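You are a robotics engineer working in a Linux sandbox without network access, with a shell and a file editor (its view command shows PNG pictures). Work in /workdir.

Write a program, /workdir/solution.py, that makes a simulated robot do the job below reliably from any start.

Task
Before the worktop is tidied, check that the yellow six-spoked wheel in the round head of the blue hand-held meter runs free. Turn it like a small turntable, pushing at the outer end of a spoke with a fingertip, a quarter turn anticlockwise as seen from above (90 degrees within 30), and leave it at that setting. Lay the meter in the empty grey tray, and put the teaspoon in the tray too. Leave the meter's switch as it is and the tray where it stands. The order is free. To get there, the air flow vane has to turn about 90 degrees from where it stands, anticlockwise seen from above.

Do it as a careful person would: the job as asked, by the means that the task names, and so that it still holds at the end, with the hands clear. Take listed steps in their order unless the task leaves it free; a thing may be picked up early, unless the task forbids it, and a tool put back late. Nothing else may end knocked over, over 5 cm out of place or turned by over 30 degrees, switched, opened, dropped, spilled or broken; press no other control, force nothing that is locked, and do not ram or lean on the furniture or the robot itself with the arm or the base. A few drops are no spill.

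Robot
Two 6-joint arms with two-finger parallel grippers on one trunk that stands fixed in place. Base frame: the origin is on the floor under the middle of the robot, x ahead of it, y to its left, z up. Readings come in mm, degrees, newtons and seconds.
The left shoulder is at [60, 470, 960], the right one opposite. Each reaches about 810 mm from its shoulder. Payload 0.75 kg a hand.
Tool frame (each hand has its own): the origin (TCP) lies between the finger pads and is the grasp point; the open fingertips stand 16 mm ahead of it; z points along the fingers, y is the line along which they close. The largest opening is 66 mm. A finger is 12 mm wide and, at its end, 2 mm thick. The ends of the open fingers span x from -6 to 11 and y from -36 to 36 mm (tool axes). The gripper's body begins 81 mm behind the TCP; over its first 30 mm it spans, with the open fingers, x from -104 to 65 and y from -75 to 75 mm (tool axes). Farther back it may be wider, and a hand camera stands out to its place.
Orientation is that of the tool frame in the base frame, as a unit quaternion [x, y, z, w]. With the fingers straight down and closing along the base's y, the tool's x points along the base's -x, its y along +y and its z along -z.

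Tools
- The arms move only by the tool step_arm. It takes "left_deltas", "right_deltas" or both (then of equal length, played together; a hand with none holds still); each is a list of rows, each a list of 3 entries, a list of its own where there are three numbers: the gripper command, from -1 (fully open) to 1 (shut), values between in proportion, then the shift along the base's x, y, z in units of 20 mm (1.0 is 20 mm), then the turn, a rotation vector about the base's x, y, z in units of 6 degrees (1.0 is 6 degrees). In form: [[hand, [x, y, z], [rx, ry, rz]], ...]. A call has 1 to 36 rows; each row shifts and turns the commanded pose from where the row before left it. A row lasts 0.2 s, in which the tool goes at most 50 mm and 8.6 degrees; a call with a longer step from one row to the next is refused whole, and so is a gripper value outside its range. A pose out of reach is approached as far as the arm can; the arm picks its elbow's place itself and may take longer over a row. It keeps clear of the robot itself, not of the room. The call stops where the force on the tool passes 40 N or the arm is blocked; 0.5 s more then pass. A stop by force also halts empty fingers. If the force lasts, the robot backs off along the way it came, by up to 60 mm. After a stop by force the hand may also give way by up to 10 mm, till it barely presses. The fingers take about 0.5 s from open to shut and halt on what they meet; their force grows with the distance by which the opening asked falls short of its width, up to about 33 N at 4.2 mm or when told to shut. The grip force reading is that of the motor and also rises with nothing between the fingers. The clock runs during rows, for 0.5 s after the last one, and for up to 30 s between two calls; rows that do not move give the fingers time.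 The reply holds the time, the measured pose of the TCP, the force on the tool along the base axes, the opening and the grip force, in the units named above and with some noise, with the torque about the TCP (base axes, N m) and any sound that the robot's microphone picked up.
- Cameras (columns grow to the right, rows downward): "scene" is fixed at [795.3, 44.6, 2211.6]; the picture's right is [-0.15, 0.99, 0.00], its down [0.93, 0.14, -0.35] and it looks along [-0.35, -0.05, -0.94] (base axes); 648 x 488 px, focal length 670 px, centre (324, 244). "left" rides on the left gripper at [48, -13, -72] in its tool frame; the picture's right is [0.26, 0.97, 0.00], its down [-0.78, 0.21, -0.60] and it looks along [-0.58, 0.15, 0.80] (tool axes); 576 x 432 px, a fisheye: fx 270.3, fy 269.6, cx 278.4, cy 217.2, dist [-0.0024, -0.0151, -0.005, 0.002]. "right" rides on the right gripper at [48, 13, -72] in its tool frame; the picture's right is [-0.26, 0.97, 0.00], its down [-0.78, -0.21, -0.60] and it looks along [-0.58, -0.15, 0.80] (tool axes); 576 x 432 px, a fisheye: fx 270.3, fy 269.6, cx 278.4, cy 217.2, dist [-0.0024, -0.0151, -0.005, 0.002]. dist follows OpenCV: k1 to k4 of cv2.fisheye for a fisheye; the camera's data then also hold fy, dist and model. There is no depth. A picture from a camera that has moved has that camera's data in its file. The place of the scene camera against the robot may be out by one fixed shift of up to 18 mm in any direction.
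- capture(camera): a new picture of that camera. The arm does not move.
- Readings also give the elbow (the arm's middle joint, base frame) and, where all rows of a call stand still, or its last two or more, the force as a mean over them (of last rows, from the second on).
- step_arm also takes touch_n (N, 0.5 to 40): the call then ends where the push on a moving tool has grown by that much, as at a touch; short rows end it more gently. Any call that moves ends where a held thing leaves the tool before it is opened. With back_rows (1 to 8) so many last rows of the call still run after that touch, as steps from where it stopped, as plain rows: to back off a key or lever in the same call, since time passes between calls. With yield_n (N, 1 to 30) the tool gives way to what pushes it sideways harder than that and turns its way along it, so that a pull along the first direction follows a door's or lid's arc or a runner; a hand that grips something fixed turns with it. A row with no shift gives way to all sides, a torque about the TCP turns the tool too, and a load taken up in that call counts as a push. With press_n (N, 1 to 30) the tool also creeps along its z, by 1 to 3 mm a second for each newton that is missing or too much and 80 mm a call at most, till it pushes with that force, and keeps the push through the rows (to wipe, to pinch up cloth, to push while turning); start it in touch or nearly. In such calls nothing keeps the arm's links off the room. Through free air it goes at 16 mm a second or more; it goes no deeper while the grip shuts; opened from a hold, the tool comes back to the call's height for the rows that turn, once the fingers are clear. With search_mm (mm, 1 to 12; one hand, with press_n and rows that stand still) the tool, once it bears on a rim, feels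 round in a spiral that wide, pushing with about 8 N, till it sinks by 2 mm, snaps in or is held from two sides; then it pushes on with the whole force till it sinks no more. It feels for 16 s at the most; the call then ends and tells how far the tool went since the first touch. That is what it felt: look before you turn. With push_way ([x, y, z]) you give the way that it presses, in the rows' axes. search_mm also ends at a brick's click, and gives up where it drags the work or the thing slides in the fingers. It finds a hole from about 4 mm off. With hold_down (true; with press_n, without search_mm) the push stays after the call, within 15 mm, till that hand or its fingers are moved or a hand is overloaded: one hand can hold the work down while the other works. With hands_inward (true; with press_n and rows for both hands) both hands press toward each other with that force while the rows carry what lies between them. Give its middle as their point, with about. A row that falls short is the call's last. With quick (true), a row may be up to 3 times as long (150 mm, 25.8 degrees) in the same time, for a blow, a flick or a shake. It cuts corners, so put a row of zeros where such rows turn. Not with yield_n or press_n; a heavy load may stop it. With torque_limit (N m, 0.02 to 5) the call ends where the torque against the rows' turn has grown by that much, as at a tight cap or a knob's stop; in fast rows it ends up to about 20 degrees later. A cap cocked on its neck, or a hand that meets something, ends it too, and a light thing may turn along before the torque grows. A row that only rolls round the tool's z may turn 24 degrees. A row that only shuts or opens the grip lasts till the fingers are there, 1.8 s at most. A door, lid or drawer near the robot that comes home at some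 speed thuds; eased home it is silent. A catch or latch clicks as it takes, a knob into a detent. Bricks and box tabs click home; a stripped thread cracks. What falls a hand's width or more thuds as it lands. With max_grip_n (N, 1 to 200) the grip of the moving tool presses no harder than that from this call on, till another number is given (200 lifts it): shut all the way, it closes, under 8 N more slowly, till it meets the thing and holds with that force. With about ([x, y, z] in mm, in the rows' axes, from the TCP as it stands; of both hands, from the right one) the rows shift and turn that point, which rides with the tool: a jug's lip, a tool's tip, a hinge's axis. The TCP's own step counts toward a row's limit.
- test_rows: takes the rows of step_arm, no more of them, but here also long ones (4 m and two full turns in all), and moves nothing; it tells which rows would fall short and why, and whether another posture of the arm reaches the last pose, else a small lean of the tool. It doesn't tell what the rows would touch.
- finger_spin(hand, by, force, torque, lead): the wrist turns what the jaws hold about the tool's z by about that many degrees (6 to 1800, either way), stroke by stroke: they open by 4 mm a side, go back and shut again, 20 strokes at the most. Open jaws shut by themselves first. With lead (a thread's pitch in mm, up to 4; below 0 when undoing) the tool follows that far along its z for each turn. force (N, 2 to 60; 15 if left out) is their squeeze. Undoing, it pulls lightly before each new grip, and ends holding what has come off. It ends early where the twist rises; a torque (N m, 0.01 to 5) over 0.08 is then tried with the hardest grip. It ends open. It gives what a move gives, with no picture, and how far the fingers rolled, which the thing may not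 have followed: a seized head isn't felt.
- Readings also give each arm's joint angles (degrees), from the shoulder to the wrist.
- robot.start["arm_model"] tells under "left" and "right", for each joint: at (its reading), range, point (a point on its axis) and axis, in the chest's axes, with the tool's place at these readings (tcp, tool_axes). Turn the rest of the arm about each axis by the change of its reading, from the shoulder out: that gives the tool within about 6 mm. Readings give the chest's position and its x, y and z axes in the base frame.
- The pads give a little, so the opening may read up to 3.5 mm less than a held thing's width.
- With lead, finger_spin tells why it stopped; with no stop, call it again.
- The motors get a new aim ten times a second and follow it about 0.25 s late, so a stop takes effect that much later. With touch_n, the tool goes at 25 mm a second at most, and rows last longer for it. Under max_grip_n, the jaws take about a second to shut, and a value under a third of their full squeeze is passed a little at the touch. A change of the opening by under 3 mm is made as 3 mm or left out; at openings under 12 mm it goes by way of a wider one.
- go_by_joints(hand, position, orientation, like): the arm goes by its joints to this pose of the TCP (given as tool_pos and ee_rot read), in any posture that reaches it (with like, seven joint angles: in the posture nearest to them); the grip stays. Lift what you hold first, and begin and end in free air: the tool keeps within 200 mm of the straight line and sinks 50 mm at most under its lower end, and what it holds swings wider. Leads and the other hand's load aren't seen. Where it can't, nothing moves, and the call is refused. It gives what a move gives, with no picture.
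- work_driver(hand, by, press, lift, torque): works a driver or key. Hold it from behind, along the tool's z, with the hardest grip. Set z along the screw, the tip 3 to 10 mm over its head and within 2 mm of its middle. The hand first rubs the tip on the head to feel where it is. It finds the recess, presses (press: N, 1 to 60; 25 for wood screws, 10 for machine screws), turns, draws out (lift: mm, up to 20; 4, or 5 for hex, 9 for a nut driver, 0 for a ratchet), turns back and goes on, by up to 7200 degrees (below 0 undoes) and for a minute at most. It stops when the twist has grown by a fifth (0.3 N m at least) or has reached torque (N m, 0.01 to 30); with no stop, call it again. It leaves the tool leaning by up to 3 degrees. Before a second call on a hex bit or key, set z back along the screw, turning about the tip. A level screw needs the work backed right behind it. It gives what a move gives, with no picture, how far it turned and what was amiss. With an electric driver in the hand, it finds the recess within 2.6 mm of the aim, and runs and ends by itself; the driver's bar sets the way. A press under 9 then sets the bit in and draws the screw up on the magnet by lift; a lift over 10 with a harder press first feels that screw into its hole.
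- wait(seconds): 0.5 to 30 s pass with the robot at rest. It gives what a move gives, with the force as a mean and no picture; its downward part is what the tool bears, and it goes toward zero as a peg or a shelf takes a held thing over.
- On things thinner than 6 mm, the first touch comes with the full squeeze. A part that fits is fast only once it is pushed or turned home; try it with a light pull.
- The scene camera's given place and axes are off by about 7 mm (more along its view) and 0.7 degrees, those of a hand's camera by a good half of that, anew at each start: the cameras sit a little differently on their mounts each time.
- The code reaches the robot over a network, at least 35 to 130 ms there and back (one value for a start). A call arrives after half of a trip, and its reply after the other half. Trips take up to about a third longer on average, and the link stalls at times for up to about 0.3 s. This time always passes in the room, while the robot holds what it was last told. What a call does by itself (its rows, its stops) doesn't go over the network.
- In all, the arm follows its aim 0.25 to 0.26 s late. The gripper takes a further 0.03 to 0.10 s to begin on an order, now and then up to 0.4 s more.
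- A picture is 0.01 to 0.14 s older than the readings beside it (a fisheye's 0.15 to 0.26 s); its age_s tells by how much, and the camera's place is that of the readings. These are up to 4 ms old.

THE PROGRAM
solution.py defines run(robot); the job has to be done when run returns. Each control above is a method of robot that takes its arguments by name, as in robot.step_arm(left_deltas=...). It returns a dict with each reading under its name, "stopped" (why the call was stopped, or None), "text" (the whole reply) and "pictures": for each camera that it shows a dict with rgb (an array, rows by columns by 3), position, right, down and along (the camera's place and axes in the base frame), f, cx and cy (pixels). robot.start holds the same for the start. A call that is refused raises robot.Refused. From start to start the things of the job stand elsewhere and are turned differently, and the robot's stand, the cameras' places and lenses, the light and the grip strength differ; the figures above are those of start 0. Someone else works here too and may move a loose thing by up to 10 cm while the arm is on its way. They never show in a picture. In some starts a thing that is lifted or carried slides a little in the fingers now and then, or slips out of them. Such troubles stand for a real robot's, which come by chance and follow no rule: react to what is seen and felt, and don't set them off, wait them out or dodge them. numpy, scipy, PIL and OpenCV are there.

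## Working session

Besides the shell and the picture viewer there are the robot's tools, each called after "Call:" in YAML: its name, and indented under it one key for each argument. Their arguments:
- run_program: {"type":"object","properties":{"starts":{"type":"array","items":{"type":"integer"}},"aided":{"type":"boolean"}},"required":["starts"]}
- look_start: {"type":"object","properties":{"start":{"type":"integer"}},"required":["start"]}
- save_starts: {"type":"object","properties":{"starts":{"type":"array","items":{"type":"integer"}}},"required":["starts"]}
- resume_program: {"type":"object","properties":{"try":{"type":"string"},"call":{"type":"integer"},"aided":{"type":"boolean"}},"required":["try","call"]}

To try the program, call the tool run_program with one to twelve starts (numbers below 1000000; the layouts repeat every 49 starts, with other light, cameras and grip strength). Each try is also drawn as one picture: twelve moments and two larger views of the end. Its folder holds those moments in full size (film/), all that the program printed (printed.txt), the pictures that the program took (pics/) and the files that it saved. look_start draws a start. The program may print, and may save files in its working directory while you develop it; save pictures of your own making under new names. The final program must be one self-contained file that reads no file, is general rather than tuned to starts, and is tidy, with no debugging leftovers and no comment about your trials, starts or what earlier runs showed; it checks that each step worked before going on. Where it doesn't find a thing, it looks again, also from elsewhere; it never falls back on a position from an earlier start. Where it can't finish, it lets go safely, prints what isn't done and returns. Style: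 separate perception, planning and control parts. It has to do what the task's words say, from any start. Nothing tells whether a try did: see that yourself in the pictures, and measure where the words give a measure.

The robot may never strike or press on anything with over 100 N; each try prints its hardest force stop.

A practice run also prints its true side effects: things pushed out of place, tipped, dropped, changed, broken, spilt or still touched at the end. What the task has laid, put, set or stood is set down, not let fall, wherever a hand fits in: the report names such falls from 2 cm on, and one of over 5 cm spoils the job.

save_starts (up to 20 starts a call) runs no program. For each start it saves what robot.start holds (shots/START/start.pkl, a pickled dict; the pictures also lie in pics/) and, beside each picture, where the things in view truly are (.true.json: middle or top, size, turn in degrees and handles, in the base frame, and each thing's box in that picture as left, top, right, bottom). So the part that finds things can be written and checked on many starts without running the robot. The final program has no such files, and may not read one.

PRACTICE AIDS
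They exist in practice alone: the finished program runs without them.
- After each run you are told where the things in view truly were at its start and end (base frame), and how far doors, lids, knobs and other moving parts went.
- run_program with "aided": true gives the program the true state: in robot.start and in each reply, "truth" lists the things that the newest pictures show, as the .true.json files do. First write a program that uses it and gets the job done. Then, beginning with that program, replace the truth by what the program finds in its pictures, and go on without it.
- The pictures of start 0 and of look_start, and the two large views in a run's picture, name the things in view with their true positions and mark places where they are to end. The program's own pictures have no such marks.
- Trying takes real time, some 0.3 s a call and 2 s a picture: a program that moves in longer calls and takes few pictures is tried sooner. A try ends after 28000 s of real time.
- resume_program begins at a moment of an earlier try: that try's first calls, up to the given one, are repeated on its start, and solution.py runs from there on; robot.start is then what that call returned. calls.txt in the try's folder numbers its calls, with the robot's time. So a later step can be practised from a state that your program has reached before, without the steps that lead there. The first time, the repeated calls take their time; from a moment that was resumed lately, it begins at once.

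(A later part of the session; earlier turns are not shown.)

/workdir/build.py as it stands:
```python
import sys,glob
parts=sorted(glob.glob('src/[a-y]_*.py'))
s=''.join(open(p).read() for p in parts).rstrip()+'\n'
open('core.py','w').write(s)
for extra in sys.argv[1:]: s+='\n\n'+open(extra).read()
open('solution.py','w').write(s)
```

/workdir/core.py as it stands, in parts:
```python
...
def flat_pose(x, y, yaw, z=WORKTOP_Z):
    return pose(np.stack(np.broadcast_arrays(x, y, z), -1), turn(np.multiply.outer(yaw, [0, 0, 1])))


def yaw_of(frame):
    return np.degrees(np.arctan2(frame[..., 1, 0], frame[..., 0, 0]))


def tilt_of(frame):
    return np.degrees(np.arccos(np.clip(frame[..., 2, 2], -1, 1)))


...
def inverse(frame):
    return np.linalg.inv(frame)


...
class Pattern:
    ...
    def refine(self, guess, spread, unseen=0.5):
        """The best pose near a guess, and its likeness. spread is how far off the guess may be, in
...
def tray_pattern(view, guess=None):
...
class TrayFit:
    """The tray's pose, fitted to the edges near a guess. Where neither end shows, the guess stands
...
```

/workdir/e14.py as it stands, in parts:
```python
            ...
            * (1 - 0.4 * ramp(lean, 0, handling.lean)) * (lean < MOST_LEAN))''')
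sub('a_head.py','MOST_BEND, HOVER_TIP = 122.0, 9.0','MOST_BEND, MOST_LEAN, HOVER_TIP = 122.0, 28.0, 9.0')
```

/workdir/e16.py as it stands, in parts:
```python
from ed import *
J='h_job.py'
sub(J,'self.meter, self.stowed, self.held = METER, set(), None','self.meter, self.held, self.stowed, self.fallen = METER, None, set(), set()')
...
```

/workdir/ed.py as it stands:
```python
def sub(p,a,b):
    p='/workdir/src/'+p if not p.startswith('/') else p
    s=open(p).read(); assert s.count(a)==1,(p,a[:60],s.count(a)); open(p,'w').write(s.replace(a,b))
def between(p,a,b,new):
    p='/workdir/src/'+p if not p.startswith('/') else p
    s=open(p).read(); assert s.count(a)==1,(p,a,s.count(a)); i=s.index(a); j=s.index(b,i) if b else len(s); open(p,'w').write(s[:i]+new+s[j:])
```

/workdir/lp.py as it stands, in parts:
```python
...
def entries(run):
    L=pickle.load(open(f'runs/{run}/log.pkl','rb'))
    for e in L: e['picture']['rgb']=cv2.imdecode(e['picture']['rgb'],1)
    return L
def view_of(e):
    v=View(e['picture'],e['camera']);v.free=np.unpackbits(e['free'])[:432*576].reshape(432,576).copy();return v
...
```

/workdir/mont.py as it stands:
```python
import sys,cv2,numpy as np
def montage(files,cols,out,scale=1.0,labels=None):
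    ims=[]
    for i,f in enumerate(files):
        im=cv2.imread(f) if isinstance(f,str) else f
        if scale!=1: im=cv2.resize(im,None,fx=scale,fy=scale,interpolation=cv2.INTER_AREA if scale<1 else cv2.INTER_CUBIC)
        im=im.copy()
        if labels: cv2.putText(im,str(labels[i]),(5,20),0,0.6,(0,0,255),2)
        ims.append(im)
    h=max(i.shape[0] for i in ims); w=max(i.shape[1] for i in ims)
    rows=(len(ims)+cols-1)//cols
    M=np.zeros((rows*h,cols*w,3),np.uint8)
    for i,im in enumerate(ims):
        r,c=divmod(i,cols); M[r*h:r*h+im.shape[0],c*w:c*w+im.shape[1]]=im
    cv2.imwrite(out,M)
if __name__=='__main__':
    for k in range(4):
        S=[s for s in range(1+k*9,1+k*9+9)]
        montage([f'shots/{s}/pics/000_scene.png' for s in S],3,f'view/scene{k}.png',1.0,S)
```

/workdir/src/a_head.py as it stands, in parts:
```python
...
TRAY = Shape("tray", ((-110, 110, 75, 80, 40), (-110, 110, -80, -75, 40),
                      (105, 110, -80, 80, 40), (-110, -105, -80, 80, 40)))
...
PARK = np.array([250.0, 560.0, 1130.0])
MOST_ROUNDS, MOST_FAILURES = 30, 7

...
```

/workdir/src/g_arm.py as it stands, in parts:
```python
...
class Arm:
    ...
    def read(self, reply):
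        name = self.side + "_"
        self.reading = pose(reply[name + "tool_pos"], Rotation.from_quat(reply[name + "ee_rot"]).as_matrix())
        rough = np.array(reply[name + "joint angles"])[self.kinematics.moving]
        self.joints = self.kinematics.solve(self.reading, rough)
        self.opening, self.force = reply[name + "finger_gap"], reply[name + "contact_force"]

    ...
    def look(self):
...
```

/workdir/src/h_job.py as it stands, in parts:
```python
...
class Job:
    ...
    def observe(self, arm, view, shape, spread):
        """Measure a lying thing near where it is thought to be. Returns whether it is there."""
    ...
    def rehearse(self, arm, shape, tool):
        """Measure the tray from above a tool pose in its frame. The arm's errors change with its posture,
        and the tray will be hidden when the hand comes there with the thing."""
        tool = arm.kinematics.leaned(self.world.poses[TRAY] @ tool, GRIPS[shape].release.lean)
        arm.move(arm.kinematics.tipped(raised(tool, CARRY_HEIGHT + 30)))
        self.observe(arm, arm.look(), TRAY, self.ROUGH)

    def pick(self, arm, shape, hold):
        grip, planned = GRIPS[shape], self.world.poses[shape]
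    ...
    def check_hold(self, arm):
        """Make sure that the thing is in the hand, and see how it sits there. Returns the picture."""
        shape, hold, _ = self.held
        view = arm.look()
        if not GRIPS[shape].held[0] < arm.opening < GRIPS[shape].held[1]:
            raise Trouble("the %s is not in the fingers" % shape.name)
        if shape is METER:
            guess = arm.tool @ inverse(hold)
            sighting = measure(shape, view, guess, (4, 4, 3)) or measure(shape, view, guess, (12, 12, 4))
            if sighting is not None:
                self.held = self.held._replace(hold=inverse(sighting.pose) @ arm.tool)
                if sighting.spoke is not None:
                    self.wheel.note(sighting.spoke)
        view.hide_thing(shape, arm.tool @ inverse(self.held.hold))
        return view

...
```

```bash
cd /workdir && for r in runs/031_start*; do echo $r; awk '/stow meter/{p=1} /stow teaspoon/{p=0} p' $r/trace.txt | grep "measure tray\|rehearse\|goal rel" | sed 's/  */ /g' | cut -c1-130 | tail -7; done; n=$(grep -A1 rehearse runs/031_start119/trace.txt | tail -1 | sed 's/.*#\([0-9]*\).*/\1/'); L=""; for s in 119 104 18 3 113 128; do n=$(grep -A1 rehearse runs/031_start$s/trace.txt | tail -1 | sed 's/.*#\([0-9]*\).*/\1/'); L="$L 031_start$s:t$n"; done; python lp.py $L
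```

```text
runs/031_start104
101.7 #57 measure tray 30 0.77 [24 24 46 0] 0.92 [ 388.2 -116.2 906.9] y-79 t3.1 TRUE [ 398. -118. 935.] 106 t0
101.7 #57 rehearse left meter 
105.7 #60 measure tray 30 0.36 [24 18 0 15] 0.92 [ 408.2 -117.7 912.8] y-78 t2.4 TRUE [ 398. -118. 935.] 106 t0
132.1 #80 measure tray 6 [ 0 0 0 10] 0.67 [ 408.9 -118.2 915.8] y-77 t0.1 TRUE [ 398. -118. 935.] 106 t0
132.1 #80 carry_to_tray goal rel [ -0. -18. 3.] y180 t0.0
158.4 #100 measure tray 30 0.48 [20 24 48 0] 0.91 [ 379.6 -120.3 913.3] y-79 t1.5 TRUE [ 398. -118. 935.] 106 t0
runs/031_start113
108.9 #62 measure tray 30 0.52 [18 17 21 38] 0.90 [366.2 -62.5 914.5] y179 t1.1 TRUE [373. -52. 935.] 0 t0
108.9 #62 rehearse left meter 
115.8 #65 measure tray 30 0.42 [24 16 19 13] 0.94 [367. -61.5 912.9] y179 t0.8 TRUE [373. -52. 935.] 0 t0
158.3 #90 measure tray 6 [ 5 14 5 12] 0.88 [365.3 -62.6 913.4] y179 t1.5 TRUE [373. -52. 935.] 0 t0
158.3 #90 carry_to_tray goal rel [ 0. -18. 3.] y180 t0.0
187.8 #110 measure tray 30 0.41 [15 17 9 35] 0.85 [368.8 -60.9 918.9] y179 t1.6 TRUE [373. -52. 935.] 0 t0
runs/031_start119
112.6 #60 measure tray 30 0.68 [42 7 24 24] 0.84 [375.9 -54.6 918.9] y157 t4.2 TRUE [374. -52. 935.] -29 t0
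112.6 #60 rehearse left meter 
116.7 #63 measure tray 30 0.49 [ 0 16 0 19] 0.51 NONE TRUE [374. -52. 935.] -29 t0
140.6 #82 measure tray 6 [0 9 1 0] 0.67 NONE TRUE [374. -52. 935.] -29 t0
140.6 #82 carry_to_tray goal rel [ 0. -18. 3.] y180 t0.0
164.4 #100 measure tray 30 0.6 [41 5 24 24] 0.82 [373.1 -48.1 917.3] y157 t6.4 TRUE [374. -52. 935.] -29 t0
runs/031_start128
330.6 #182 measure tray 30 0.33 [20 14 0 20] 0.92 [413.8 -76.2 915.3] y-172 t0.7 TRUE [413. -76. 935.] 8 t0
382.4 #209 measure tray 30 0.59 [20 17 17 21] 0.93 [415. -78.9 913. ] y8 t0.9 TRUE [413. -76. 935.] 8 t0
382.4 #209 rehearse right meter 
388.8 #211 measure tray 30 0.4 [ 2 20 20 15] 0.92 [414.3 -76. 915.3] y8 t0.6 TRUE [413. -76. 935.] 8 t0
410.7 #229 measure tray 6 [ 0 7 0 13] 0.91 [415.6 -76.9 913.1] y8 t0.2 TRUE [413. -76. 935.] 8 t0
410.7 #229 carry_to_tray goal rel [-0. 18. 3.] y0 t0.0
441.5 #249 measure tray 30 0.48 [17 16 17 22] 0.91 [415. -78.4 914. ] y8 t0.8 TRUE [413. -76. 935.] 8 t0
runs/031_start18
103.4 #53 rehearse left meter 
108.0 #56 measure tray 30 0.37 [ 0 16 23 18] 0.92 [405.9 -17.8 913.4] y-178 t2.3 TRUE [400. -11. 935.] -177 t0
132.9 #76 measure tray 6 [ 0 14 1 0] 0.75 [404. -19.6 912.1] y-179 t0.6 TRUE [400. -11. 935.] -177 t0
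134.4 #78 measure tray 6 [ 0 15 1 3] 0.83 [404. -16.6 916.6] y-179 t0.7 TRUE [400. -11. 935.] -177 t0
135.8 #80 measure tray 6 [ 0 14 2 4] 0.80 [403.4 -16.6 915.5] y-179 t0.4 TRUE [400. -11. 935.] -177 t0
135.8 #80 carry_to_tray goal rel [ 0. -24. 3.] y180 t0.0
156.5 #95 measure tray 30 0.53 [22 17 12 42] 0.87 [402.1 -17.6 916.9] y-178 t0.8 TRUE [400. -11. 935.] -177 t0
runs/031_start3
107.3 #55 measure tray 30 0.48 [ 3 24 12 45] 0.91 [366.6 -56.6 914.7] y-122 t0.8 TRUE [363. -56. 935.] 60 t0
107.3 #55 rehearse left meter 
112.5 #58 measure tray 30 0.46 [ 3 22 0 11] 0.46 NONE TRUE [363. -56. 935.] 60 t0
138.7 #78 measure tray 6 [ 1 0 0 10] 0.65 [367.3 -59.3 917.2] y-121 t0.3 TRUE [363. -56. 935.] 60 t0
138.7 #78 carry_to_tray goal rel [ 0. -18. 3.] y-0 t0.0
164.6 #97 measure tray 30 0.42 [ 5 24 16 45] 0.91 [364.8 -54.8 913.4] y-122 t1.8 TRUE [363. -56. 935.] 60 t0
```

View /workdir/view/m.png

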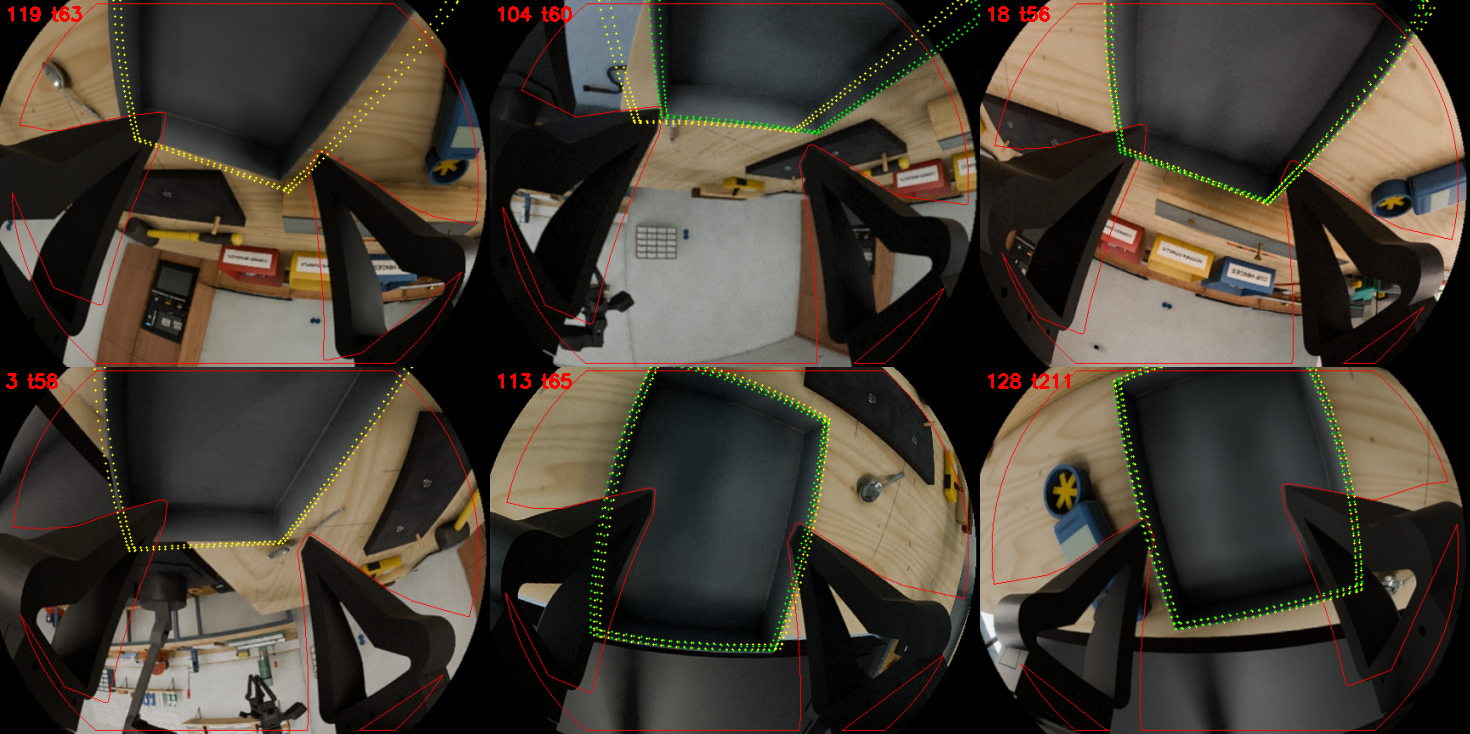

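```bash
cd /workdir && cat > q10.py <<'E'
import glob,sys,re,numpy as np
from lp import *
np.set_printoptions(precision=1,suppress=True,linewidth=200)
for r in sorted(sum((glob.glob('runs/%s_start*'%a) for a in sys.argv[1:]),[])):
    ns=[int(x) for x in re.findall(r'rehearse.*\n *[\d.]+ #(\d+)',open(r+'/trace.txt').read())]
    for e in entries(r[5:]):
        if e['shape']=='tray' and e['n'] in ns:
            v=view_of(e);g=e['guess']
            g2,_=tray_pattern(v,g).refine(g,[30,30,12,6,6,12])
            def d(p): q=inverse(g)@p;return np.r_[q[:3,3],yaw_of(q),tilt_of(q)]
            print(r[9:],e['n'],'rough',d(g2),' | '.join('%.2f %s %s'%(f.share,f.found,d(f.pose)) for f in (TrayFit(v,flat_pose(*g2[:2,3],yaw_of(g2))),TrayFit(v,g))))
E
python q10.py 031
```

```text
start104 60 rough [21.  27.4 -5.4  6.2  6.5] 0.92 [24 18  0 15] [-1.2 24.  -2.2  1.3  2.4] | 0.92 [24 18  0 15] [-1.2 24.  -2.2  1.3  2.4]
start113 65 rough [ 5.2  2.3 -5.4  3.5  7.9] 0.94 [24 16 19 13] [ 1.8 -2.2 -2.1 -0.8  0.8] | 0.94 [24 16 19 13] [ 1.8 -2.2 -2.1 -0.8  0.8]
start119 63 rough [-58.    4.5 -22.3   7.3  11.9] 0.51 [ 0 16  0 19] [-58.   13.2  -3.6  -1.    2.6] | 0.92 [ 0 15 20 22] [ 4.3 11.5 -7.4 -1.1  3.6]
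start128 124 rough [-10.7   0.7 -12.5  -1.6   4.6] 0.92 [ 0 20 20 14] [1.9 1.5 2.2 0.2 0.6] | 0.92 [ 0 20 20 14] [1.9 1.5 2.2 0.2 0.6]
start128 153 rough [14.7 -5.2 -5.3  0.5  1.1] 0.85 [20 14  0 18] [ 3.  -0.6  1.3 -0.2  0.8] | 0.85 [20 14  0 18] [ 3.  -0.6  1.3 -0.2  0.8]
start128 182 rough [ 8.5 -4.6 -9.8 -0.2  1.1] 0.92 [20 14  0 20] [-0.8 -1.1  0.3  0.3  0.7] | 0.92 [20 14  0 20] [-0.8 -1.1  0.3  0.3  0.7]
start128 211 rough [-8.4  2.4 -8.8 -0.7  4.6] 0.92 [ 2 20 20 15] [1.2 1.1 0.3 0.5 0.6] | 0.92 [ 2 20 20 15] [1.2 1.1 0.3 0.5 0.6]
start18 56 rough [-25.6   0.7  -7.8   0.2   5. ] 0.92 [ 0 16 23 18] [-1.8 -0.2 -1.6  0.2  2.3] | 0.92 [ 0 16 23 18] [-1.8 -0.2 -1.6  0.2  2.3]
start3 58 rough [ 38.9  14.1 -17.6   9.4   8.8] 0.46 [ 3 22  0 11] [38.9  2.  -3.   0.4  3. ] | 0.85 [17 24  0 16] [ 2.9  2.  -6.7  0.1  3.1]
```

```bash
cd /workdir && python - <<'E'
from ed import sub,between
sub('h_job.py',"""        self.observe(arm, arm.look(), TRAY, self.ROUGH)

    def pick""","""        view = arm.look()
        if not self.observe(arm, view, TRAY, self.CLOSE):
            self.observe(arm, view, TRAY, self.ROUGH)

    def pick""")
sub('a_head.py',"MOST_ROUNDS, MOST_FAILURES = 30, 7","MOST_ROUNDS, MOST_FAILURES = 40, 12")
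E
python build.py trace.py; python -c "import solution"
```

```text
(no output)
```

Call:
run_program:
  starts: [99,102,105,108,111,114,117,120,123,126,129,132]
  aided: true

```text
start 99: the program ran to its end; ended at 234 s after 151 calls; force stops 0; side effects: none; picture: runs/032_start99/film.png
truly, at the start (base frame, mm): air flow vane middle [493.0, 223.0, 925.0], turned to -0.0 degrees (shut 0.0, open 360.0); air flow meter middle [494.0, 284.0, 929.0], turned 179.0 degrees; door kit tray top [393.0, 61.0, 918.0], turned -12.0 degrees; teaspoon middle [389.0, -128.0, 922.0], turned 108.0 degrees; door kit tray middle [393.0, 61.0, 935.0], turned -12.0 degrees; air flow meter switch middle [494.0, 344.0, 956.0], turned to -0.0 degrees (shut 0.0, open 50.0); first wood screw middle [600.0, 260.0, 973.0], slid to -0.0 (shut 0.0, open 20.0); oak knob middle [555.0, 360.0, 929.0], turned -90.0 degrees; first panel cam middle [585.0, -170.0, 933.0], turned to 0.0 degrees (shut 0.0, open 180.0); second wood screw middle [600.0, 160.0, 973.0], slid to -0.0 (shut 0.0, open 20.0); third wood screw middle [600.0, 60.0, 953.0], slid to 20.5 (shut 0.0, open 20.0); fixing rail middle [600.0, 160.0, 938.0], turned -90.0 degrees; driver battery release key middle [611.0, 463.0, 951.0], turned to -0.0 degrees (shut 0.0, open 14.0); first standing dowel middle [660.0, -110.0, 946.0], slid to 0.0 (shut 0.0, open 11.0); second panel cam middle [585.0, -290.0, 933.0], turned to 0.0 degrees (shut 0.0, open 180.0); drawer side panel middle [620.0, -230.0, 924.0], turned -90.0 degrees
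truly, at the end (base frame, mm): air flow vane middle [341.0, 95.0, 929.0], turned to 87.5 degrees (shut 0.0, open 360.0); air flow meter middle [401.0, 82.0, 933.0], turned 78.0 degrees; door kit tray top [393.0, 61.0, 918.0], turned -12.0 degrees; teaspoon middle [394.0, 35.0, 926.0], turned -13.0 degrees; moisture meter switch middle [597.0, -526.0, 956.0], turned to -0.0 degrees (shut 0.0, open 50.0); battery pack middle [608.0, 521.0, 951.0], turned -85.0 degrees; driver battery release key middle [611.0, 463.0, 951.0], turned to -0.0 degrees (shut 0.0, open 14.0); oak knob middle [555.0, 360.0, 929.0], turned -90.0 degrees; moisture meter middle [637.0, -531.0, 929.0], turned -98.0 degrees
truly, parts that move: air flow vane turns from 0 (shut) to 360 (open) degrees: -0 at the start, -0 to 87.5 on the way, 87.5 at the end; air flow meter switch turns from 0 (shut) to 50 (open) degrees: -0 at the start, -0 to -0 on the way, -0 at the end; first wood screw slides from 0 (shut) to 20 (open) mm: -0 at the start, -0 to -0 on the way, -0 at the end; first panel cam turns from 0 (shut) to 180 (open) degrees: 0 at the start, 0 to 0 on the way, 0 at the end; second wood screw slides from 0 (shut) to 20 (open) mm: -0 at the start, -0 to -0 on the way, -0 at the end; third wood screw slides from 0 (shut) to 20 (open) mm: 20.5 at the start, 20.5 to 20.5 on the way, 20.5 at the end; driver battery release key turns from 0 (shut) to 14 (open) degrees: -0 at the start, -0 to -0 on the way, -0 at the end; first standing dowel slides from 0 (shut) to 11 (open) mm: 0 at the start, 0 to 0 on the way, 0 at the end
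t 234 calls 151 wheel 87.2

start 102: the program ran to its end; ended at 414 s after 256 calls; force stops 0; side effects: none; picture: runs/032_start102/film.png
truly, at the start (base frame, mm): air flow vane middle [393.0, 203.0, 925.0], turned to -0.0 degrees (shut 0.0, open 360.0); air flow meter middle [453.0, 195.0, 929.0], turned 83.0 degrees; door kit tray top [394.0, 51.0, 918.0], turned 1.0 degrees; teaspoon middle [497.0, -191.0, 922.0], turned 126.0 degrees; door kit tray middle [394.0, 51.0, 935.0], turned 1.0 degrees; air flow meter switch middle [513.0, 188.0, 956.0], turned to -0.0 degrees (shut 0.0, open 50.0); second wood screw middle [650.0, 160.0, 973.0], slid to -0.0 (shut 0.0, open 20.0); first wood screw middle [650.0, 260.0, 973.0], slid to -0.0 (shut 0.0, open 20.0); fixing rail middle [650.0, 160.0, 938.0], turned -90.0 degrees; oak knob middle [605.0, 360.0, 929.0], turned -90.0 degrees; first panel cam middle [635.0, -170.0, 933.0], turned to 0.0 degrees (shut 0.0, open 180.0); third wood screw middle [650.0, 60.0, 953.0], slid to 20.5 (shut 0.0, open 20.0)
truly, at the end (base frame, mm): air flow vane middle [458.0, 77.0, 929.0], turned to 83.5 degrees (shut 0.0, open 360.0); air flow meter middle [396.0, 76.0, 933.0], turned -89.0 degrees; door kit tray top [394.0, 51.0, 918.0], turned 1.0 degrees; teaspoon middle [376.0, 17.0, 926.0], turned -171.0 degrees; moisture meter switch middle [647.0, -525.0, 956.0], turned to -0.0 degrees (shut 0.0, open 50.0)
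truly, parts that move: air flow vane turns from 0 (shut) to 360 (open) degrees: -0 at the start, -0.5 to 86.2 on the way, 83.5 at the end; air flow meter switch turns from 0 (shut) to 50 (open) degrees: -0 at the start, -0 to -0 on the way, -0 at the end; second wood screw slides from 0 (shut) to 20 (open) mm: -0 at the start, -0 to -0 on the way, -0 at the end; first wood screw slides from 0 (shut) to 20 (open) mm: -0 at the start, -0 to -0 on the way, -0 at the end; first panel cam turns from 0 (shut) to 180 (open) degrees: 0 at the start, 0 to 0 on the way, 0 at the end; third wood screw slides from 0 (shut) to 20 (open) mm: 20.5 at the start, 20.5 to 20.5 on the way, 20.5 at the end; moisture meter switch turns from 0 (shut) to 50 (open) degrees: -0 at the start, -0 to -0 on the way, -0 at the end; driver battery release key turns from 0 (shut) to 14 (open) degrees: -0 at the start, -0 to -0 on the way, -0 at the end
Trouble: stopped in row 8 (left hand): the held thing left the tool; the commanded pose is now the measured one.
Trouble: stopped in row 9 (left hand): the held thing left the tool; the commanded pose is now the measured one.
Trouble: no arm can take the meter there.
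t 414 calls 256 wheel 83.6

start 105: the program ran to its end; ended at 364 s after 214 calls; force stops 0; side effects: none; picture: runs/032_start105/film.png
truly, at the start (base frame, mm): air flow vane middle [513.0, 240.0, 925.0], turned to -0.0 degrees (shut 0.0, open 360.0); air flow meter middle [453.0, 231.0, 929.0], turned -82.0 degrees; door kit tray top [475.0, -104.0, 918.0], turned -91.0 degrees; teaspoon middle [398.0, -342.0, 922.0], turned -63.0 degrees; door kit tray middle [475.0, -104.0, 935.0], turned -91.0 degrees; screw carton middle [650.0, 700.0, 942.0], turned -82.0 degrees; cabinet leg middle [630.0, 580.0, 955.0], turned -90.0 degrees; air flow meter switch middle [393.0, 222.0, 956.0], turned to -0.0 degrees (shut 0.0, open 50.0); first panel cam middle [635.0, -270.0, 933.0], turned to 0.0 degrees (shut 0.0, open 180.0); second wood screw middle [650.0, 60.0, 973.0], slid to -0.0 (shut 0.0, open 20.0)
truly, at the end (base frame, mm): air flow vane middle [448.0, -41.0, 929.0], turned to 91.5 degrees (shut 0.0, open 360.0); air flow meter middle [445.0, -102.0, 933.0], turned -3.0 degrees; door kit tray top [475.0, -104.0, 918.0], turned -91.0 degrees; teaspoon middle [497.0, -96.0, 926.0], turned 90.0 degrees; moisture meter switch middle [647.0, -626.0, 956.0], turned to -0.0 degrees (shut 0.0, open 50.0)
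truly, parts that move: air flow vane turns from 0 (shut) to 360 (open) degrees: -0 at the start, -0.7 to 91.5 on the way, 91.5 at the end; air flow meter switch turns from 0 (shut) to 50 (open) degrees: -0 at the start, -0 to -0 on the way, -0 at the end; first panel cam turns from 0 (shut) to 180 (open) degrees: 0 at the start, 0 to 0 on the way, 0 at the end; second wood screw slides from 0 (shut) to 20 (open) mm: -0 at the start, -0 to -0 on the way, -0 at the end; moisture meter switch turns from 0 (shut) to 50 (open) degrees: -0 at the start, -0 to -0 on the way, -0 at the end; first wood screw slides from 0 (shut) to 20 (open) mm: -0 at the start, -0 to -0 on the way, -0 at the end; driver chuck turns from 0 (shut) to 360 (open) degrees: -0 at the start, -0 to -0 on the way, -0 at the end; driver battery release key turns from 0 (shut) to 14 (open) degrees: -0 at the start, -0 to -0 on the way, -0 at the end
t 364 calls 214 wheel 90.7

start 108: the program ran to its end; ended at 217 s after 144 calls; force stops 0; side effects: none; picture: runs/032_start108/film.png
truly, at the start (base frame, mm): air flow vane middle [426.0, 171.0, 925.0], turned to -0.0 degrees (shut 0.0, open 360.0); air flow meter middle [463.0, 220.0, 929.0], turned 143.0 degrees; door kit tray top [427.0, -7.0, 918.0], turned -32.0 degrees; teaspoon middle [466.0, -260.0, 922.0], turned 40.0 degrees; air flow meter switch middle [499.0, 268.0, 956.0], turned to -0.0 degrees (shut 0.0, open 50.0); door kit tray middle [427.0, -7.0, 935.0], turned -32.0 degrees; second wood screw middle [650.0, 160.0, 973.0], slid to -0.0 (shut 0.0, open 20.0); first wood screw middle [650.0, 260.0, 973.0], slid to -0.0 (shut 0.0, open 20.0); fixing rail middle [650.0, 160.0, 938.0], turned -90.0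 degrees; third wood screw middle [650.0, 60.0, 953.0], slid to 20.5 (shut 0.0, open 20.0); oak knob middle [605.0, 360.0, 929.0], turned -90.0 degrees; first panel cam middle [635.0, -170.0, 933.0], turned to 0.0 degrees (shut 0.0, open 180.0)
truly, at the end (base frame, mm): air flow vane middle [492.0, -21.0, 929.0], turned to 79.3 degrees (shut 0.0, open 360.0); air flow meter middle [440.0, 12.0, 933.0], turned -122.0 degrees; door kit tray top [427.0, -7.0, 918.0], turned -32.0 degrees; teaspoon middle [407.0, -37.0, 926.0], turned -33.0 degrees; moisture meter switch middle [647.0, -525.0, 956.0], turned to -0.0 degrees (shut 0.0, open 50.0)
truly, parts that move: air flow vane turns from 0 (shut) to 360 (open) degrees: -0 at the start, -0.5 to 83.1 on the way, 79.3 at the end; air flow meter switch turns from 0 (shut) to 50 (open) degrees: -0 at the start, -0 to -0 on the way, -0 at the end; second wood screw slides from 0 (shut) to 20 (open) mm: -0 at the start, -0 to -0 on the way, -0 at the end; first wood screw slides from 0 (shut) to 20 (open) mm: -0 at the start, -0 to -0 on the way, -0 at the end; third wood screw slides from 0 (shut) to 20 (open) mm: 20.5 at the start, 20.5 to 20.5 on the way, 20.5 at the end; first panel cam turns from 0 (shut) to 180 (open) degrees: 0 at the start, 0 to 0 on the way, 0 at the end; cordless driver trigger slides from 0 (shut) to 7 (open) mm: -0 at the start, -0 to -0 on the way, -0 at the end; driver chuck turns from 0 (shut) to 360 (open) degrees: -0 at the start, -0 to -0 on the way, -0 at the end
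t 217 calls 144 wheel 80.0

start 111: the program ran to its end; ended at 236 s after 148 calls; force stops 0; side effects: none; picture: runs/032_start111/film.png
truly, at the start (base frame, mm): air flow vane middle [427.0, 201.0, 925.0], turned to -0.0 degrees (shut 0.0, open 360.0); air flow meter middle [419.0, 140.0, 929.0], turned -7.0 degrees; door kit tray top [396.0, -104.0, 918.0], turned 77.0 degrees; teaspoon middle [375.0, -331.0, 922.0], turned 59.0 degrees; air flow meter switch middle [412.0, 81.0, 956.0], turned to -0.0 degrees (shut 0.0, open 50.0); door kit tray middle [396.0, -104.0, 935.0], turned 77.0 degrees; second wood screw middle [650.0, 60.0, 973.0], slid to -0.0 (shut 0.0, open 20.0); first wood screw middle [650.0, 160.0, 973.0], slid to -0.0 (shut 0.0, open 20.0); fixing rail middle [650.0, 60.0, 938.0], turned -90.0 degrees; oak knob middle [605.0, 260.0, 929.0], turned -90.0 degrees; first panel cam middle [635.0, -270.0, 933.0], turned to 0.0 degrees (shut 0.0, open 180.0)
truly, at the end (base frame, mm): air flow vane middle [405.0, -46.0, 929.0], turned to 89.3 degrees (shut 0.0, open 360.0); air flow meter middle [381.0, -102.0, 933.0], turned -23.0 degrees; door kit tray top [396.0, -104.0, 918.0], turned 77.0 degrees; teaspoon middle [436.0, -113.0, 926.0], turned -103.0 degrees; cabinet leg middle [630.0, 580.0, 955.0], turned -90.0 degrees; moisture meter switch middle [647.0, -626.0, 956.0], turned to -0.0 degrees (shut 0.0, open 50.0)
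truly, parts that move: air flow vane turns from 0 (shut) to 360 (open) degrees: -0 at the start, -5 to 89.3 on the way, 89.3 at the end; air flow meter switch turns from 0 (shut) to 50 (open) degrees: -0 at the start, -0 to -0 on the way, -0 at the end; second wood screw slides from 0 (shut) to 20 (open) mm: -0 at the start, -0 to -0 on the way, -0 at the end; first wood screw slides from 0 (shut) to 20 (open) mm: -0 at the start, -0 to -0 on the way, -0 at the end; first panel cam turns from 0 (shut) to 180 (open) degrees: 0 at the start, 0 to 0 on the way, 0 at the end; moisture meter switch turns from 0 (shut) to 50 (open) degrees: -0 at the start, -0 to -0 on the way, -0 at the end; driver battery release key turns from 0 (shut) to 14 (open) degrees: -0 at the start, -0 to -0 on the way, -0 at the end; cordless driver trigger slides from 0 (shut) to 7 (open) mm: -0 at the start, -0 to -0 on the way, -0 at the end
t 236 calls 148 wheel 89.2

start 114: the program ran to its end; ended at 238 s after 143 calls; force stops 0; side effects: none; picture: runs/032_start114/film.png
truly, at the start (base frame, mm): air flow vane middle [319.0, 181.0, 925.0], turned to -0.0 degrees (shut 0.0, open 360.0); air flow meter middle [378.0, 198.0, 929.0], turned 106.0 degrees; door kit tray top [369.0, 6.0, 918.0], turned -157.0 degrees; teaspoon middle [430.0, -287.0, 922.0], turned -63.0 degrees; air flow meter switch middle [436.0, 214.0, 956.0], turned to -0.0 degrees (shut 0.0, open 50.0); door kit tray middle [369.0, 6.0, 935.0], turned -157.0 degrees; first wood screw middle [600.0, 210.0, 973.0], slid to -0.0 (shut 0.0, open 20.0); second wood screw middle [600.0, 110.0, 973.0], slid to -0.0 (shut 0.0, open 20.0); oak knob middle [555.0, 310.0, 929.0], turned -90.0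 degrees; fixing rail middle [600.0, 110.0, 938.0], turned -90.0 degrees; first panel cam middle [585.0, -220.0, 933.0], turned to 0.0 degrees (shut 0.0, open 180.0); driver battery release key middle [611.0, 413.0, 951.0], turned to -0.0 degrees (shut 0.0, open 14.0); first standing dowel middle [660.0, -160.0, 946.0], slid to 0.0 (shut 0.0, open 11.0); drawer side panel middle [620.0, -280.0, 924.0], turned -90.0 degrees; cross screwdriver middle [700.0, 90.0, 929.0], turned -87.0 degrees
truly, at the end (base frame, mm): air flow vane middle [418.0, 51.0, 929.0], turned to 96.9 degrees (shut 0.0, open 360.0); air flow meter middle [361.0, 27.0, 933.0], turned -67.0 degrees; door kit tray top [369.0, 6.0, 918.0], turned -157.0 degrees; teaspoon middle [392.0, -27.0, 926.0], turned 23.0 degrees; moisture meter switch middle [597.0, -576.0, 956.0], turned to -0.0 degrees (shut 0.0, open 50.0); moisture meter middle [637.0, -581.0, 929.0], turned -98.0 degrees; oak knob middle [555.0, 310.0, 929.0], turned -90.0 degrees
truly, parts that move: air flow vane turns from 0 (shut) to 360 (open) degrees: -0 at the start, -0 to 96.9 on the way, 96.9 at the end; air flow meter switch turns from 0 (shut) to 50 (open) degrees: -0 at the start, -0 to -0 on the way, -0 at the end; first wood screw slides from 0 (shut) to 20 (open) mm: -0 at the start, -0 to -0 on the way, -0 at the end; second wood screw slides from 0 (shut) to 20 (open) mm: -0 at the start, -0 to -0 on the way, -0 at the end; first panel cam turns from 0 (shut) to 180 (open) degrees: 0 at the start, 0 to 0 on the way, 0 at the end; driver battery release key turns from 0 (shut) to 14 (open) degrees: -0 at the start, -0 to -0 on the way, -0 at the end; first standing dowel slides from 0 (shut) to 11 (open) mm: 0 at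 the start, 0 to 0 on the way, 0 at the end; moisture meter switch turns from 0 (shut) to 50 (open) degrees: -0 at the start, -0 to -0 on the way, -0 at the end
t 238 calls 143 wheel 97.5

start 117: the program ran to its end; ended at 273 s after 171 calls; force stops 0; side effects: none; picture: runs/032_start117/film.png
truly, at the start (base frame, mm): air flow vane middle [384.0, 104.0, 925.0], turned to -0.0 degrees (shut 0.0, open 360.0); air flow meter middle [444.0, 97.0, 929.0], turned 83.0 degrees; door kit tray top [385.0, -60.0, 918.0], turned 180.0 degrees; teaspoon middle [336.0, -202.0, 922.0], turned 17.0 degrees; door kit tray middle [385.0, -60.0, 935.0], turned 180.0 degrees; air flow meter switch middle [504.0, 90.0, 956.0], turned to -0.0 degrees (shut 0.0, open 50.0); first wood screw middle [600.0, 160.0, 973.0], slid to -0.0 (shut 0.0, open 20.0); second wood screw middle [600.0, 60.0, 973.0], slid to -0.0 (shut 0.0, open 20.0); oak knob middle [555.0, 260.0, 929.0], turned -90.0 degrees; third wood screw middle [600.0, -40.0, 953.0], slid to 20.5 (shut 0.0, open 20.0); fixing rail middle [600.0, 60.0, 938.0], turned -90.0 degrees; first panel cam middle [585.0, -270.0, 933.0], turned to 0.0 degrees (shut 0.0, open 180.0); first standing dowel middle [660.0, -210.0, 946.0], slid to 0.0 (shut 0.0, open 11.0); driver battery release key middle [611.0, 363.0, 951.0], turned to -0.0 degrees (shut 0.0, open 14.0)
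truly, at the end (base frame, mm): air flow vane middle [329.0, -40.0, 929.0], turned to 88.9 degrees (shut 0.0, open 360.0); air flow meter middle [391.0, -41.0, 933.0], turned 89.0 degrees; door kit tray top [385.0, -60.0, 918.0], turned 180.0 degrees; teaspoon middle [386.0, -102.0, 926.0], turned 180.0 degrees; moisture meter switch middle [597.0, -626.0, 956.0], turned to -0.0 degrees (shut 0.0, open 50.0); moisture meter middle [637.0, -631.0, 929.0], turned -98.0 degrees
truly, parts that move: air flow vane turns from 0 (shut) to 360 (open) degrees: -0 at the start, -0 to 88.9 on the way, 88.9 at the end; air flow meter switch turns from 0 (shut) to 50 (open) degrees: -0 at the start, -0 to -0 on the way, -0 at the end; first wood screw slides from 0 (shut) to 20 (open) mm: -0 at the start, -0 to -0 on the way, -0 at the end; second wood screw slides from 0 (shut) to 20 (open) mm: -0 at the start, -0 to -0 on the way, -0 at the end; third wood screw slides from 0 (shut) to 20 (open) mm: 20.5 at the start, 20.5 to 20.5 on the way, 20.5 at the end; first panel cam turns from 0 (shut) to 180 (open) degrees: 0 at the start, 0 to 0 on the way, 0 at the end; first standing dowel slides from 0 (shut) to 11 (open) mm: 0 at the start, 0 to 0 on the way, 0 at the end; driver battery release key turns from 0 (shut) to 14 (open) degrees: -0 at the start, -0 to -0 on the way, -0 at the end
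Trouble: stopped in row 7 (right hand): the held thing left the tool; the commanded pose is now the measured one.
t 273 calls 171 wheel 88.9

start 120: the program ran to its end; ended at 323 s after 204 calls; force stops 0; side effects: none; picture: runs/032_start120/film.png
truly, at the start (base frame, mm): air flow vane middle [447.0, 337.0, 925.0], turned to -0.0 degrees (shut 0.0, open 360.0); air flow meter middle [490.0, 293.0, 929.0], turned 44.0 degrees; door kit tray top [451.0, -123.0, 918.0], turned 114.0 degrees; teaspoon middle [462.0, -350.0, 922.0], turned 74.0 degrees; door kit tray middle [451.0, -123.0, 935.0], turned 114.0 degrees; air flow meter switch middle [531.0, 250.0, 956.0], turned to -0.0 degrees (shut 0.0, open 50.0); oak knob middle [605.0, 260.0, 929.0], turned -90.0 degrees; first wood screw middle [650.0, 160.0, 973.0], slid to -0.0 (shut 0.0, open 20.0); second wood screw middle [650.0, 60.0, 973.0], slid to -0.0 (shut 0.0, open 20.0); fixing rail middle [650.0, 60.0, 938.0], turned -90.0 degrees; driver battery release key middle [661.0, 363.0, 951.0], turned to -0.0 degrees (shut 0.0, open 14.0); first panel cam middle [635.0, -270.0, 933.0], turned to 0.0 degrees (shut 0.0, open 180.0)
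truly, at the end (base frame, mm): air flow vane middle [450.0, -60.0, 929.0], turned to 91.0 degrees (shut 0.0, open 360.0); air flow meter middle [477.0, -114.0, 933.0], turned 26.0 degrees; door kit tray top [450.0, -123.0, 918.0], turned 114.0 degrees; teaspoon middle [421.0, -137.0, 926.0], turned -66.0 degrees; moisture meter switch middle [647.0, -626.0, 956.0], turned to -0.0 degrees (shut 0.0, open 50.0)
truly, parts that move: air flow vane turns from 0 (shut) to 360 (open) degrees: -0 at the start, -2.3 to 91.2 on the way, 91 at the end; air flow meter switch turns from 0 (shut) to 50 (open) degrees: -0 at the start, -0 to -0 on the way, -0 at the end; first wood screw slides from 0 (shut) to 20 (open) mm: -0 at the start, -0 to -0 on the way, -0 at the end; second wood screw slides from 0 (shut) to 20 (open) mm: -0 at the start, -0 to -0 on the way, -0 at the end; driver battery release key turns from 0 (shut) to 14 (open) degrees: -0 at the start, -0 to -0 on the way, -0 at the end; first panel cam turns from 0 (shut) to 180 (open) degrees: 0 at the start, 0 to 0 on the way, 0 at the end; moisture meter switch turns from 0 (shut) to 50 (open) degrees: -0 at the start, -0 to -0 on the way, -0 at the end; cordless driver trigger slides from 0 (shut) to 7 (open) mm: -0 at the start, -0 to -0 on the way, -0 at the end
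t 323 calls 204 wheel 90.6

start 123: the program ran to its end; ended at 541 s after 343 calls; force stops 0; side effects: none; picture: runs/032_start123/film.png
truly, at the start (base frame, mm): air flow vane middle [574.0, 316.0, 925.0], turned to -0.0 degrees (shut 0.0, open 360.0); air flow meter middle [514.0, 328.0, 929.0], turned -102.0 degrees; door kit tray top [509.0, 83.0, 918.0], turned -120.0 degrees; teaspoon middle [577.0, -228.0, 922.0], turned -112.0 degrees; door kit tray middle [509.0, 83.0, 935.0], turned -120.0 degrees; first panel cam middle [685.0, -120.0, 933.0], turned to 0.0 degrees (shut 0.0, open 180.0); air flow meter switch middle [455.0, 341.0, 956.0], turned to -0.0 degrees (shut 0.0, open 50.0)
truly, at the end (base frame, mm): air flow vane middle [509.0, 14.0, 929.0], turned to 97.0 degrees (shut 0.0, open 360.0); air flow meter middle [530.0, 72.0, 933.0], turned 160.0 degrees; door kit tray top [509.0, 83.0, 918.0], turned -120.0 degrees; teaspoon middle [468.0, 86.0, 926.0], turned -114.0 degrees
truly, parts that move: air flow vane turns from 0 (shut) to 360 (open) degrees: -0 at the start, -7.1 to 97 on the way, 97 at the end; first panel cam turns from 0 (shut) to 180 (open) degrees: 0 at the start, 0 to 0 on the way, 0 at the end; air flow meter switch turns from 0 (shut) to 50 (open) degrees: -0 at the start, -0 to -0 on the way, -0 at the end; second wood screw slides from 0 (shut) to 20 (open) mm: -0 at the start, -0 to -0 on the way, -0 at the end; driver battery release key turns from 0 (shut) to 14 (open) degrees: -0 at the start, -0 to -0 on the way, -0 at the end; driver chuck turns from 0 (shut) to 360 (open) degrees: -0 at the start, -0 to -0 on the way, -0 at the end; first wood screw slides from 0 (shut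) to 20 (open) mm: -0 at the start, -0 to -0 on the way, -0 at the end; cordless driver trigger slides from 0 (shut) to 7 (open) mm: -0 at the start, -0 to -0 on the way, -0 at the end
Trouble: stopped in row 7 (left hand): the held thing left the tool; the commanded pose is now the measured one.
Trouble: the hand met something too soon.
t 541 calls 343 wheel 96.1

start 126: the program ran to its end; ended at 228 s after 151 calls; force stops 0; side effects: none; picture: runs/032_start126/film.png
truly, at the start (base frame, mm): air flow vane middle [397.0, 217.0, 925.0], turned to -0.0 degrees (shut 0.0, open 360.0); air flow meter middle [354.0, 261.0, 929.0], turned -135.0 degrees; door kit tray top [386.0, 35.0, 918.0], turned -94.0 degrees; teaspoon middle [478.0, -244.0, 922.0], turned -89.0 degrees; air flow meter switch middle [312.0, 304.0, 956.0], turned to -0.0 degrees (shut 0.0, open 50.0); door kit tray middle [386.0, 35.0, 935.0], turned -94.0 degrees; first wood screw middle [600.0, 210.0, 973.0], slid to -0.0 (shut 0.0, open 20.0); oak knob middle [555.0, 310.0, 929.0], turned -90.0 degrees; second wood screw middle [600.0, 110.0, 973.0], slid to -0.0 (shut 0.0, open 20.0); fixing rail middle [600.0, 110.0, 938.0], turned -90.0 degrees; first panel cam middle [585.0, -220.0, 933.0], turned to 0.0 degrees (shut 0.0, open 180.0); driver battery release key middle [611.0, 413.0, 951.0], turned to -0.0 degrees (shut 0.0, open 14.0); first standing dowel middle [660.0, -160.0, 946.0], slid to 0.0 (shut 0.0, open 11.0); cross screwdriver middle [700.0, 90.0, 929.0], turned -87.0 degrees; battery pack middle [608.0, 471.0, 951.0], turned -85.0 degrees; drawer side panel middle [620.0, -280.0, 924.0], turned -90.0 degrees
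truly, at the end (base frame, mm): air flow vane middle [404.0, -27.0, 929.0], turned to 87.0 degrees (shut 0.0, open 360.0); air flow meter middle [409.0, 34.0, 933.0], turned 175.0 degrees; door kit tray top [386.0, 35.0, 918.0], turned -94.0 degrees; teaspoon middle [354.0, 36.0, 926.0], turned 86.0 degrees; moisture meter switch middle [597.0, -576.0, 956.0], turned to -0.0 degrees (shut 0.0, open 50.0); moisture meter middle [637.0, -581.0, 929.0], turned -98.0 degrees
truly, parts that move: air flow vane turns from 0 (shut) to 360 (open) degrees: -0 at the start, -0 to 87 on the way, 87 at the end; air flow meter switch turns from 0 (shut) to 50 (open) degrees: -0 at the start, -0 to -0 on the way, -0 at the end; first wood screw slides from 0 (shut) to 20 (open) mm: -0 at the start, -0 to -0 on the way, -0 at the end; second wood screw slides from 0 (shut) to 20 (open) mm: -0 at the start, -0 to -0 on the way, -0 at the end; first panel cam turns from 0 (shut) to 180 (open) degrees: 0 at the start, 0 to 0 on the way, 0 at the end; driver battery release key turns from 0 (shut) to 14 (open) degrees: -0 at the start, -0 to -0 on the way, -0 at the end; first standing dowel slides from 0 (shut) to 11 (open) mm: 0 at the start, 0 to 0 on the way, 0 at the end; second panel cam turns from 0 (shut) to 180 (open) degrees: 0 at the start, 0 to 0 on the way, 0 at the end
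t 228 calls 151 wheel 87.2

start 129: the program ran to its end; ended at 288 s after 169 calls; force stops 0; side effects: none; picture: runs/032_start129/film.png
truly, at the start (base frame, mm): air flow vane middle [505.0, 158.0, 925.0], turned to -0.0 degrees (shut 0.0, open 360.0); air flow meter middle [448.0, 136.0, 929.0], turned -68.0 degrees; door kit tray top [408.0, -75.0, 918.0], turned -19.0 degrees; teaspoon middle [358.0, -283.0, 922.0], turned -32.0 degrees; door kit tray middle [408.0, -75.0, 935.0], turned -19.0 degrees; air flow meter switch middle [392.0, 114.0, 956.0], turned to -0.0 degrees (shut 0.0, open 50.0); cabinet leg middle [630.0, 630.0, 955.0], turned -90.0 degrees; screw carton middle [650.0, 750.0, 942.0], turned -82.0 degrees; first panel cam middle [635.0, -220.0, 933.0], turned to 0.0 degrees (shut 0.0, open 180.0); battery pack middle [658.0, 471.0, 951.0], turned -85.0 degrees
truly, at the end (base frame, mm): air flow vane middle [472.0, -79.0, 929.0], turned to 84.9 degrees (shut 0.0, open 360.0); air flow meter middle [414.0, -59.0, 933.0], turned -109.0 degrees; door kit tray top [409.0, -75.0, 918.0], turned -19.0 degrees; teaspoon middle [393.0, -122.0, 926.0], turned 161.0 degrees; cabinet leg middle [630.0, 630.0, 955.0], turned -90.0 degrees; moisture meter switch middle [647.0, -576.0, 956.0], turned to -0.0 degrees (shut 0.0, open 50.0)
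truly, parts that move: air flow vane turns from 0 (shut) to 360 (open) degrees: -0 at the start, -3.4 to 84.9 on the way, 84.9 at the end; air flow meter switch turns from 0 (shut) to 50 (open) degrees: -0 at the start, -0 to -0 on the way, -0 at the end; first panel cam turns from 0 (shut) to 180 (open) degrees: 0 at the start, 0 to 0 on the way, 0 at the end; first wood screw slides from 0 (shut) to 20 (open) mm: -0 at the start, -0 to -0 on the way, -0 at the end; driver battery release key turns from 0 (shut) to 14 (open) degrees: -0 at the start, -0 to -0 on the way, -0 at the end; first standing dowel slides from 0 (shut) to 11 (open) mm: 0 at the start, 0 to 0 on the way, 0 at the end; second wood screw slides from 0 (shut) to 20 (open) mm: -0 at the start, -0 to -0 on the way, -0 at the end; driver chuck turns from 0 (shut) to 360 (open) degrees: -0 at the start, -0 to -0 on the way, -0 at the end
t 287 calls 169 wheel 84.5

start 132: the program ran to its end; ended at 345 s after 221 calls; force stops 0; side effects: none; picture: runs/032_start132/film.png
truly, at the start (base frame, mm): air flow vane middle [438.0, 135.0, 925.0], turned to -0.0 degrees (shut 0.0, open 360.0); air flow meter middle [450.0, 196.0, 929.0], turned 169.0 degrees; door kit tray top [348.0, -150.0, 918.0], turned 177.0 degrees; teaspoon middle [406.0, -420.0, 922.0], turned 166.0 degrees; door kit tray middle [348.0, -150.0, 935.0], turned 177.0 degrees; air flow meter switch middle [462.0, 255.0, 956.0], turned to -0.0 degrees (shut 0.0, open 50.0); first panel cam middle [585.0, -270.0, 933.0], turned to 0.0 degrees (shut 0.0, open 180.0); second wood screw middle [600.0, 60.0, 973.0], slid to -0.0 (shut 0.0, open 20.0); first wood screw middle [600.0, 160.0, 973.0], slid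 to -0.0 (shut 0.0, open 20.0); oak knob middle [555.0, 260.0, 929.0], turned -90.0 degrees; fixing rail middle [600.0, 60.0, 938.0], turned -90.0 degrees; second panel cam middle [585.0, -390.0, 933.0], turned to 0.0 degrees (shut 0.0, open 180.0); drawer side panel middle [620.0, -330.0, 924.0], turned -90.0 degrees; first standing dowel middle [660.0, -210.0, 946.0], slid to 0.0 (shut 0.0, open 11.0)
truly, at the end (base frame, mm): air flow vane middle [284.0, -165.0, 929.0], turned to 87.8 degrees (shut 0.0, open 360.0); air flow meter middle [345.0, -169.0, 933.0], turned 87.0 degrees; door kit tray top [348.0, -150.0, 918.0], turned 177.0 degrees; teaspoon middle [350.0, -113.0, 926.0], turned -179.0 degrees; moisture meter switch middle [597.0, -626.0, 956.0], turned to -0.0 degrees (shut 0.0, open 50.0); second panel cam middle [585.0, -390.0, 933.0], turned to 0.0 degrees (shut 0.0, open 180.0); battery pack middle [608.0, 421.0, 951.0], turned -85.0 degrees; moisture meter middle [637.0, -631.0, 929.0], turned -98.0 degrees
truly, parts that move: air flow vane turns from 0 (shut) to 360 (open) degrees: -0 at the start, -0 to 87.8 on the way, 87.8 at the end; air flow meter switch turns from 0 (shut) to 50 (open) degrees: -0 at the start, -0 to -0 on the way, -0 at the end; first panel cam turns from 0 (shut) to 180 (open) degrees: 0 at the start, 0 to 0 on the way, 0 at the end; second wood screw slides from 0 (shut) to 20 (open) mm: -0 at the start, -0 to -0 on the way, -0 at the end; first wood screw slides from 0 (shut) to 20 (open) mm: -0 at the start, -0 to -0 on the way, -0 at the end; second panel cam turns from 0 (shut) to 180 (open) degrees: 0 at the start, 0 to 0 on the way, 0 at the end; first standing dowel slides from 0 (shut) to 11 (open) mm: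 0 at the start, 0 to 0 on the way, 0 at the end; moisture meter switch turns from 0 (shut) to 50 (open) degrees: -0 at the start, -0 to -0 on the way, -0 at the end
Trouble: stopped in row 6 (right hand): the held thing left the tool; the commanded pose is now the measured one.
t 345 calls 221 wheel 87.8
```

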